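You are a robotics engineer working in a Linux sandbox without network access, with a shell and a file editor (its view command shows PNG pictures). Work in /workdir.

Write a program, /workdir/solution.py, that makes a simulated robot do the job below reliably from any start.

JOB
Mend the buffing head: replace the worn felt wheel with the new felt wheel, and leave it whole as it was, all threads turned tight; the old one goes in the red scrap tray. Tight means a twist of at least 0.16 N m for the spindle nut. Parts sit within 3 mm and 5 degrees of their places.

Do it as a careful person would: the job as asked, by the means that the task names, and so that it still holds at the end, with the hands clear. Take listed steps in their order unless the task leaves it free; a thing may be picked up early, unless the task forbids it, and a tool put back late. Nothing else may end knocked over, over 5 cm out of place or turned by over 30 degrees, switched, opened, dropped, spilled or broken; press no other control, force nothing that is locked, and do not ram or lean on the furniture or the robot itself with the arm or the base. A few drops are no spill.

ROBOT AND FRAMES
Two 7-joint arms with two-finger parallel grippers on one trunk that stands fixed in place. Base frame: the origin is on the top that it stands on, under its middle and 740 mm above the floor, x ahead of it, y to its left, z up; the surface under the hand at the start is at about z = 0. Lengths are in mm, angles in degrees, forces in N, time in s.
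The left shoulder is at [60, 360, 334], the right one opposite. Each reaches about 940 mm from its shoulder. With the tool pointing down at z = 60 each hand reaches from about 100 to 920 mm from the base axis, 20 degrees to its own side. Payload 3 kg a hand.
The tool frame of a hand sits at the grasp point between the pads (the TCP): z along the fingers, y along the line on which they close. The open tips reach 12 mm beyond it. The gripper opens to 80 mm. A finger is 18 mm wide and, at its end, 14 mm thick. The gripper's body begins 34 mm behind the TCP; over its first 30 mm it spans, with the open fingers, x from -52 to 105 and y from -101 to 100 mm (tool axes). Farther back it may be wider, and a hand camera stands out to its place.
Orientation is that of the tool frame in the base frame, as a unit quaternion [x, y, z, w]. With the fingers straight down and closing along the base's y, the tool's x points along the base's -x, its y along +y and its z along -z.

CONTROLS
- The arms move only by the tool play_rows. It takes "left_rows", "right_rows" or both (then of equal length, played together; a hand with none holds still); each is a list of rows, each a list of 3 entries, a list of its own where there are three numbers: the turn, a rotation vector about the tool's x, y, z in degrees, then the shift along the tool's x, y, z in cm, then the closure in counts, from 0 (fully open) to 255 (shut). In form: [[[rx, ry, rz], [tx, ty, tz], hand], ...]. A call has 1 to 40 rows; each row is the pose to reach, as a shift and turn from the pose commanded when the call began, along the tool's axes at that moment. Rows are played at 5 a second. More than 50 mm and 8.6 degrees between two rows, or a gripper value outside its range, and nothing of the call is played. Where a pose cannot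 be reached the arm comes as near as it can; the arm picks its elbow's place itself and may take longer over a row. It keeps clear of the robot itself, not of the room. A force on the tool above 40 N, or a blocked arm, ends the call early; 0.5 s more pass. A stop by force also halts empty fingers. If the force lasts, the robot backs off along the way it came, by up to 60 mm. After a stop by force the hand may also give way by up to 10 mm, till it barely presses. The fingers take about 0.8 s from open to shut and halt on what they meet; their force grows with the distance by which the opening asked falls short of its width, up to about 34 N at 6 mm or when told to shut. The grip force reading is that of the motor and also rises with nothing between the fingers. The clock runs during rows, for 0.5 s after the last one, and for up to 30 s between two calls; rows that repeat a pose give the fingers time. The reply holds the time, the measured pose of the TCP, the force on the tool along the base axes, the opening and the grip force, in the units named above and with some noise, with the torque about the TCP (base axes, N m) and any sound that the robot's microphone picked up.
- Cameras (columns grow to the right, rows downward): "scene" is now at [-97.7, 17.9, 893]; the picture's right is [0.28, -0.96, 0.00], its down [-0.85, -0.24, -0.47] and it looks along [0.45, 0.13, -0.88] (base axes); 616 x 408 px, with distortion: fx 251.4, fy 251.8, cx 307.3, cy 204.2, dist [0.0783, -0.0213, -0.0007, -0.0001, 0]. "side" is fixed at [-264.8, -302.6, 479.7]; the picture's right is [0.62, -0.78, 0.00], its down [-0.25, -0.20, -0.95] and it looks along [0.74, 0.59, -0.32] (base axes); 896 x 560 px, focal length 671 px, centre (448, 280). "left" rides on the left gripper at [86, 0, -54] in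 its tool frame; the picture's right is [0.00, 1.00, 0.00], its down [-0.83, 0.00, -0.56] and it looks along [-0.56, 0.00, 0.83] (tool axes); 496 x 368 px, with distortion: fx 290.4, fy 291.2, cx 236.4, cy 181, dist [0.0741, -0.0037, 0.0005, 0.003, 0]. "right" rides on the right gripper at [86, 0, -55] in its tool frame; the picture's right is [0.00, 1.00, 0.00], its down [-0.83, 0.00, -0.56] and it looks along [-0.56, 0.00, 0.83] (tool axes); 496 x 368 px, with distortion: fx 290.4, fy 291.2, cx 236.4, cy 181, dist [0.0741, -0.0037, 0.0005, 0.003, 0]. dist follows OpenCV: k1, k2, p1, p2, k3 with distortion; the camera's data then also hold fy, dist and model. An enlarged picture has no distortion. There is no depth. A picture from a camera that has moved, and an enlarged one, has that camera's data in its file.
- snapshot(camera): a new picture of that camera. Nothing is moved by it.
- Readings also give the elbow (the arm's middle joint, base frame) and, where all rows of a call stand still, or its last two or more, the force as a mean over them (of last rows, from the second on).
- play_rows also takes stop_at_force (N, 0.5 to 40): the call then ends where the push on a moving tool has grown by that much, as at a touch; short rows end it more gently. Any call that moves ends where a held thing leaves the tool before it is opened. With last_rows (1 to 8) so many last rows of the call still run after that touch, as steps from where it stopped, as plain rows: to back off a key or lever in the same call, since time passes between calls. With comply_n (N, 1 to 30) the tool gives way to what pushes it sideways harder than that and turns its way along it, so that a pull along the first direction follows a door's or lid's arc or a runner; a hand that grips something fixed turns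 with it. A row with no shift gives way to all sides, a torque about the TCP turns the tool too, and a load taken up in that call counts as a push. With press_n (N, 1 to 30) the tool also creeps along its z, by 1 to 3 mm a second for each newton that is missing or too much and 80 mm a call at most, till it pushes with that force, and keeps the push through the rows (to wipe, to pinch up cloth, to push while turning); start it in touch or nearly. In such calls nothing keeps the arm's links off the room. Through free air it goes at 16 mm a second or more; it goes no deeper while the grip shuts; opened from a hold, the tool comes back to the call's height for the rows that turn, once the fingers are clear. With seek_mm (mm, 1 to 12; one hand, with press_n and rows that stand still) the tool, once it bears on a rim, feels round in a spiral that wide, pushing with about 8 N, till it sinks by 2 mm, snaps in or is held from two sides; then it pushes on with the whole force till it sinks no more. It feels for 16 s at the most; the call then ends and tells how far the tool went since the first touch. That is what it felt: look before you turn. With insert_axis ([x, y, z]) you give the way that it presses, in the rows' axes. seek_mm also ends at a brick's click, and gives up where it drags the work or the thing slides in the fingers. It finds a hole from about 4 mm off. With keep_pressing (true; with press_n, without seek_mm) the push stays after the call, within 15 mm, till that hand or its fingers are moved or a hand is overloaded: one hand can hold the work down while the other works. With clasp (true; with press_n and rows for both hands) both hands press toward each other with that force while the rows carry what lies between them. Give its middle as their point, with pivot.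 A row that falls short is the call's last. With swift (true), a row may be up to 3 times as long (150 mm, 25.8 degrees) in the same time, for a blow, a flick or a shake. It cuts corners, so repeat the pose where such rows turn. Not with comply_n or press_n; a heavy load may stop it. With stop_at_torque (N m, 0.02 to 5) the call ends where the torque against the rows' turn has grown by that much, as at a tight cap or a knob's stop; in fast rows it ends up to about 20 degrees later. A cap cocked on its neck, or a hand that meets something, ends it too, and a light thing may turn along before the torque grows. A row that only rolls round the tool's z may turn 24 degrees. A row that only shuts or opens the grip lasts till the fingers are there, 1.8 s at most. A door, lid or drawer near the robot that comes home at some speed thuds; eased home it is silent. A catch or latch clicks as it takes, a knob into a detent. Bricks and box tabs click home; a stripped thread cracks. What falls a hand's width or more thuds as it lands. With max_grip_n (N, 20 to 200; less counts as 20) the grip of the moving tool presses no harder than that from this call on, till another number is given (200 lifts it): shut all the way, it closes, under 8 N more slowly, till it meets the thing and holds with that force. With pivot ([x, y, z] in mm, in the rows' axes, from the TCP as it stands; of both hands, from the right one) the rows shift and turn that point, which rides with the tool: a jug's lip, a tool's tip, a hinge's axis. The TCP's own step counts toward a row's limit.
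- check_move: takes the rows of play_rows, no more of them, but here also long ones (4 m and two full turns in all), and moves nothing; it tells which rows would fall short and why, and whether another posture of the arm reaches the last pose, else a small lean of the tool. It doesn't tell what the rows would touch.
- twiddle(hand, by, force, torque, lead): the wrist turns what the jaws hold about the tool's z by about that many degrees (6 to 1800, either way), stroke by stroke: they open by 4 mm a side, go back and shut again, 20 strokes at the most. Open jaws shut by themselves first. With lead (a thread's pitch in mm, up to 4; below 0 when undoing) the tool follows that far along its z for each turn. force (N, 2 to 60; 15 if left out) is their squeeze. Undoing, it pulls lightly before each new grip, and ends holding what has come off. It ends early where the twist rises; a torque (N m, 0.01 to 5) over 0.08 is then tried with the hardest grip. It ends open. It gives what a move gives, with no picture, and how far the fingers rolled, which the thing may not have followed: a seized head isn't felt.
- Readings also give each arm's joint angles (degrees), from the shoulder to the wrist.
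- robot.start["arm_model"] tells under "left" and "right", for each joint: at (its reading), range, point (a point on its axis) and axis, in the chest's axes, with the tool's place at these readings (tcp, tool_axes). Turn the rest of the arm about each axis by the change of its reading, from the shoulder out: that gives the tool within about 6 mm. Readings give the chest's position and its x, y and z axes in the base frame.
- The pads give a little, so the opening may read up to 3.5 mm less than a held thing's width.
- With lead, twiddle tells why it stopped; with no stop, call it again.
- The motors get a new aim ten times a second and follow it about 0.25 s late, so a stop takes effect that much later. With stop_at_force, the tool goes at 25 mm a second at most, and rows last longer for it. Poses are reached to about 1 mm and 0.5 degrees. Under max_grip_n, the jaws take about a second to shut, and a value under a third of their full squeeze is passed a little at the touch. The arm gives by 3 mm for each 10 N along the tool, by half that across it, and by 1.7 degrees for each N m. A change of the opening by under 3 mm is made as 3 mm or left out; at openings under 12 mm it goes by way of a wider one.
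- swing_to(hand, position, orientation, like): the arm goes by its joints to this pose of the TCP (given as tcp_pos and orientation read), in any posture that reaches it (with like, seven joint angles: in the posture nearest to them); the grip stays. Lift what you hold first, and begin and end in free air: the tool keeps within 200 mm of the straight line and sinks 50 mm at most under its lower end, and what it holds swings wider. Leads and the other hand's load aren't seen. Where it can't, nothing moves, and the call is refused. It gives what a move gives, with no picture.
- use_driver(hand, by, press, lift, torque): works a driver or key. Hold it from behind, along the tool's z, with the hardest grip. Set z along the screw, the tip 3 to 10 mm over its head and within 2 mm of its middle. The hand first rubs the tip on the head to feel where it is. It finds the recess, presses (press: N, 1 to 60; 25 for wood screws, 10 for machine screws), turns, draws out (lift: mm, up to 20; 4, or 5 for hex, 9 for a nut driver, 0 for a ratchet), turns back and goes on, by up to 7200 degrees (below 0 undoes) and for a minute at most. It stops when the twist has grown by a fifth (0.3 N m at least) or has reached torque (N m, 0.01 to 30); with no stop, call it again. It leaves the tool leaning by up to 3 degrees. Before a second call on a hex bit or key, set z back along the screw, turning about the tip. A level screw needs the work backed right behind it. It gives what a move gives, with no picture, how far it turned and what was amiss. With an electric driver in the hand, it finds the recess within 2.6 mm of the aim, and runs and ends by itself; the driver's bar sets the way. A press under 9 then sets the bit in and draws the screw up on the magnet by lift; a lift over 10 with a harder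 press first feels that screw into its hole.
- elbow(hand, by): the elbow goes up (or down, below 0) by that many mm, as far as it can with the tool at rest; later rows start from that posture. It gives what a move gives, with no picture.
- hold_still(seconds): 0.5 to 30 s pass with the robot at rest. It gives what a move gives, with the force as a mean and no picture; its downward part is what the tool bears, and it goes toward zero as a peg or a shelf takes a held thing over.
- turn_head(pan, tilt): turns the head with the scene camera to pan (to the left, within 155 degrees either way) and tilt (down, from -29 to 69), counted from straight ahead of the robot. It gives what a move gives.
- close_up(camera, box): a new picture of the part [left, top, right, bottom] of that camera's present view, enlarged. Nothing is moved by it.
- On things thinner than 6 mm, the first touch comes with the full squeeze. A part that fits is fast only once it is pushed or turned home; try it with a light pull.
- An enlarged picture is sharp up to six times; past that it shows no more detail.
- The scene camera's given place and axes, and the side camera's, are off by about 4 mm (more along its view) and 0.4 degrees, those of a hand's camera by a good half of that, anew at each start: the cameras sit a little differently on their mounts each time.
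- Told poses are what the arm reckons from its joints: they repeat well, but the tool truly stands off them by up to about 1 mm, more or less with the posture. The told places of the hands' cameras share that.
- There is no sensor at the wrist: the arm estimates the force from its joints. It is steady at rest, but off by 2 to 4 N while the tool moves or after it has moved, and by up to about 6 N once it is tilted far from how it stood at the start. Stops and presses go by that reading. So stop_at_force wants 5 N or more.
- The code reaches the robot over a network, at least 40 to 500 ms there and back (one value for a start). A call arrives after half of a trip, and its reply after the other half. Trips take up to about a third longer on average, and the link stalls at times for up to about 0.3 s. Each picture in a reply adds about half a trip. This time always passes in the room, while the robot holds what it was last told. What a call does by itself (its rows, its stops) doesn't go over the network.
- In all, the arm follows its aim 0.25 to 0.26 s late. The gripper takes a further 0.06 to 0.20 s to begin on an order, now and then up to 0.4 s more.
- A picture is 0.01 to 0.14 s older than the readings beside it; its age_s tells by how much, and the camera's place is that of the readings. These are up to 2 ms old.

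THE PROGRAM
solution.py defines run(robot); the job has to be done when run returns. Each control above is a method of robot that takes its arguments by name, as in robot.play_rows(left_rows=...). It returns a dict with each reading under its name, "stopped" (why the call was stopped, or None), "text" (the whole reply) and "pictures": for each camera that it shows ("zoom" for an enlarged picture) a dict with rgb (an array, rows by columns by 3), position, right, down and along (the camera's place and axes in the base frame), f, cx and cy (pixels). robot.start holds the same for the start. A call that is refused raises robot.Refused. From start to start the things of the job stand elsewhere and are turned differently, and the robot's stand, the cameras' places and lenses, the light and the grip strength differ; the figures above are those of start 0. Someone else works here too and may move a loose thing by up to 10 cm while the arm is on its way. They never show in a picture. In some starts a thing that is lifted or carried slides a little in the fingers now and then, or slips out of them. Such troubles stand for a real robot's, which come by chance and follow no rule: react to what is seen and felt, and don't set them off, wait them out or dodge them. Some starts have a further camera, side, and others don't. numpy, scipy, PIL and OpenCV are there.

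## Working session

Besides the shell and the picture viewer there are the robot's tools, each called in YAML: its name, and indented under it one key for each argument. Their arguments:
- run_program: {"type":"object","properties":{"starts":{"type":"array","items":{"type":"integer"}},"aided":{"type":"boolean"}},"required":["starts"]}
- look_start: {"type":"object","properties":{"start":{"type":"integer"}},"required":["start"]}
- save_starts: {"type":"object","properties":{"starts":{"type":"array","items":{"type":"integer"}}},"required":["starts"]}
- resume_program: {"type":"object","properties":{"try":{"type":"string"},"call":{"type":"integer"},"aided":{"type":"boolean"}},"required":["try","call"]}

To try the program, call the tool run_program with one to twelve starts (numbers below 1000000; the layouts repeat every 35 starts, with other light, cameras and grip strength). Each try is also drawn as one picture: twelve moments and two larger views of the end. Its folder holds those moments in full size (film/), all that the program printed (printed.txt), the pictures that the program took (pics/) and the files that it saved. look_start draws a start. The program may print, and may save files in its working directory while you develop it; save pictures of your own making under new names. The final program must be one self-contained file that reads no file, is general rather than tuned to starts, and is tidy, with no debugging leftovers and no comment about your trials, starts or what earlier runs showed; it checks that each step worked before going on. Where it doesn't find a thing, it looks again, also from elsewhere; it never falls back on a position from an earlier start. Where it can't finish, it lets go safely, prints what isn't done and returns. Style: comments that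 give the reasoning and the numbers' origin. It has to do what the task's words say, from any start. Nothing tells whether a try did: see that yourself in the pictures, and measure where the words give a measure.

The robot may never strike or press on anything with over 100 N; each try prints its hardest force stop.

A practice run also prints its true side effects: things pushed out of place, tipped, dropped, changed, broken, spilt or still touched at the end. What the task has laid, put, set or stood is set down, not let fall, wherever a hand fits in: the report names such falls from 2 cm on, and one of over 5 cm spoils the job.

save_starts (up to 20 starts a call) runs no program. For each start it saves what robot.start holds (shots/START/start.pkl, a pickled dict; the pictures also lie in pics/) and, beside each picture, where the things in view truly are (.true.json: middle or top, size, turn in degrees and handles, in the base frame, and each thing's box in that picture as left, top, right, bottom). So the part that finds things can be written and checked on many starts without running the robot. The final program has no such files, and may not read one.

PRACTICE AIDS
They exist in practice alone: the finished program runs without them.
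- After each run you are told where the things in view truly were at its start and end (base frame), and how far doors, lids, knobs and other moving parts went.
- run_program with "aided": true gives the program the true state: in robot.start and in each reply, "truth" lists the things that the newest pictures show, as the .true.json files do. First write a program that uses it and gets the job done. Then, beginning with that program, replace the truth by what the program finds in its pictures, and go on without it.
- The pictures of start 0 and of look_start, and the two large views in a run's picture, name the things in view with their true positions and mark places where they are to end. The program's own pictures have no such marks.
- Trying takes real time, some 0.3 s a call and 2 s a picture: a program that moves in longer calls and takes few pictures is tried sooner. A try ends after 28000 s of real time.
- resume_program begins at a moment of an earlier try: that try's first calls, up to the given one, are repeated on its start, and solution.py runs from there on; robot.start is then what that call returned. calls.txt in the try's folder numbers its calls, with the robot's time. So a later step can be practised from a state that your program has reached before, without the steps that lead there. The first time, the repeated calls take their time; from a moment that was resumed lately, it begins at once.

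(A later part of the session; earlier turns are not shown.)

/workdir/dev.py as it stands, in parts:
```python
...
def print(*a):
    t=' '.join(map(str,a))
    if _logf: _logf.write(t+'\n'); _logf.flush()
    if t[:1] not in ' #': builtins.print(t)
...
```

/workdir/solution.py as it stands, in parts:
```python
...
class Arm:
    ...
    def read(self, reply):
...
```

```bash
cd /workdir; for d in runs/036_* runs/037_*; do cmp -s solution.py $d/solution.py || echo "DIFF $d"; echo -n "$(grep -c twiddle $d/calls.txt) "; done; echo; grep -nEi "open\(|truth|pickle|debug|FORCED|trial|\bstart [0-9]|TODO" solution.py; awk 'length>100' solution.py | wc -l; wc -l solution.py; grep -n "print(" solution.py; python - <<'E'
import ast,re
s=open('solution.py').read(); t=ast.parse(s)
names=[n.name for n in ast.walk(t) if isinstance(n,(ast.FunctionDef,ast.ClassDef))]+[x.id for n in t.body if isinstance(n,ast.Assign) for tg in n.targets for x in ast.walk(tg) if isinstance(x,ast.Name)]
print('used once only:',[n for n in names if len(re.findall(r'\b'+n+r'\b',s))<2])
E
echo; grep -l "trying again" runs/036_*/printed.txt runs/037_*/printed.txt; cat runs/037_start83411/printed.txt; ls runs/037_start83411/pics | tail -22 | tr '\n' ' '; sed -n '195,263p' runs/037_start83411/calls.txt | tr '\n' ';'
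```

```text
6 6 6 6 6 6 6 6 6 6 6 6 6 6 6 6 6 6 6 6 6 6 6 6 
0
1491 solution.py
1443:                print(f"{part.name}: {trouble}; trying again")
1473:            print(f"The {arm.side} hand isn't clear: {trouble}")
1487:        print("The new wheel is on, the nut is tight and the worn wheel lies in the tray.")
1489:        print(f"Stopped at the {steps[0][2].name}: {trouble}.")
1490:        print("Not done: " + "; ".join(f"{verb} the {part.name}" for verb, _, part in steps) + ".")
used once only: []

runs/037_start83374/printed.txt
runs/037_start83411/printed.txt
runs/037_start83447/printed.txt
runs/037_start83520/printed.txt
runs/037_start83630/printed.txt
runs/037_start83666/printed.txt
spindle nut: the jaws shut to 0 mm, which isn't its width; trying again
spindle nut: it has left the jaws; trying again
The new wheel is on, the nut is tight and the worn wheel lies in the tray.
246_right.json 246_right.png 247_zoom.json 247_zoom.png 251_right.json 251_right.png 253_right.json 253_right.png 260_zoom.json 260_zoom.png 269_right.json 269_right.png 277_right.json 277_right.png 285_right.json 285_right.png 286_right.json 286_right.png 289_left.json 289_left.png 290_zoom.json 290_zoom.png 195 506.6 s play_rows;196 506.8 s snapshot;197 508.6 s play_rows;198 510.1 s play_rows;199 511.6 s play_rows;200 513.1 s play_rows;201 515.6 s play_rows;202 515.8 s snapshot;203 516.4 s snapshot;204 520.5 s play_rows;205 520.7 s snapshot;206 521.4 s close_up;207 522.4 s check_move;208 523.4 s play_rows;209 525.9 s play_rows;210 526.1 s snapshot;211 528.5 s play_rows;212 528.7 s snapshot;213 530.4 s play_rows;214 532.1 s play_rows;215 533.6 s play_rows;216 536.2 s play_rows;217 537.9 s play_rows;218 538.8 s play_rows;219 539.0 s snapshot;220 539.6 s snapshot;221 543.0 s play_rows;222 543.2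 s snapshot;223 543.8 s close_up;224 544.8 s check_move;225 545.9 s play_rows;226 548.4 s play_rows;227 548.5 s snapshot;228 550.9 s play_rows;229 551.1 s snapshot;230 552.8 s play_rows;231 554.5 s play_rows;232 555.9 s play_rows;233 558.4 s play_rows;234 560.4 s play_rows;235 560.6 s close_up;236 562.5 s play_rows;237 563.6 s play_rows;238 565.6 s play_rows;239 628.9 s twiddle;240 630.0 s play_rows;241 633.7 s play_rows;242 634.8 s play_rows;243 635.0 s snapshot;244 636.6 s play_rows;245 638.3 s play_rows;246 702.4 s twiddle;247 703.4 s play_rows;248 707.1 s play_rows;249 708.3 s play_rows;250 708.5 s snapshot;251 710.1 s play_rows;252 711.6 s play_rows;253 739.5 s twiddle;254 740.5 s play_rows;255 742.7 s play_rows;256 743.8 s play_rows;257 744.0 s snapshot;258 744.3 s snapshot;259 749.6 s play_rows;260 751.6 s play_rows;261 751.8 s snapshot;262 752.3 s close_up;263 754.8 s play_rows;
```

View /workdir/runs/037_start83411/film.png

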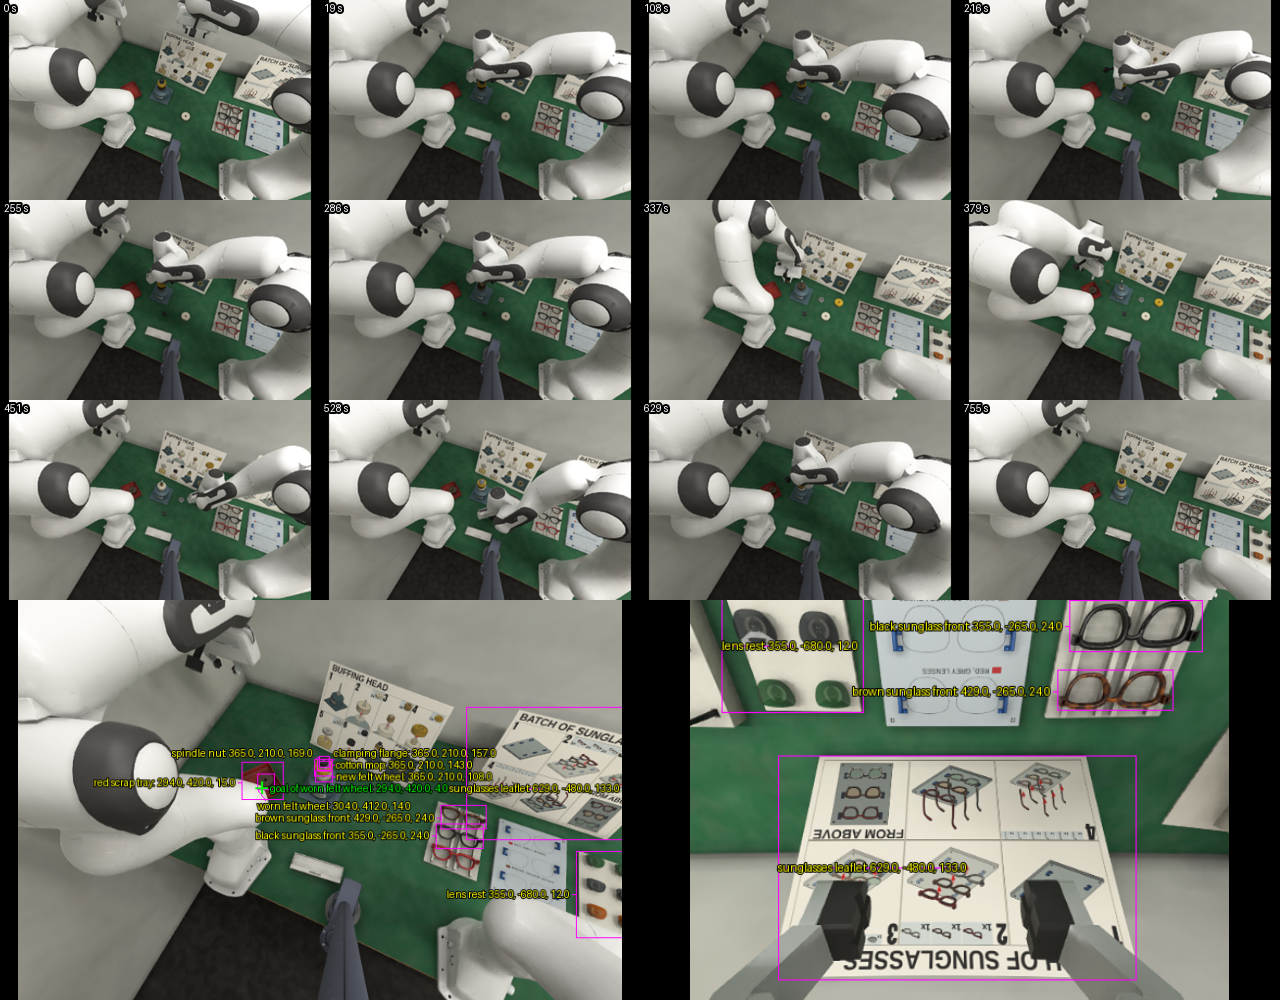

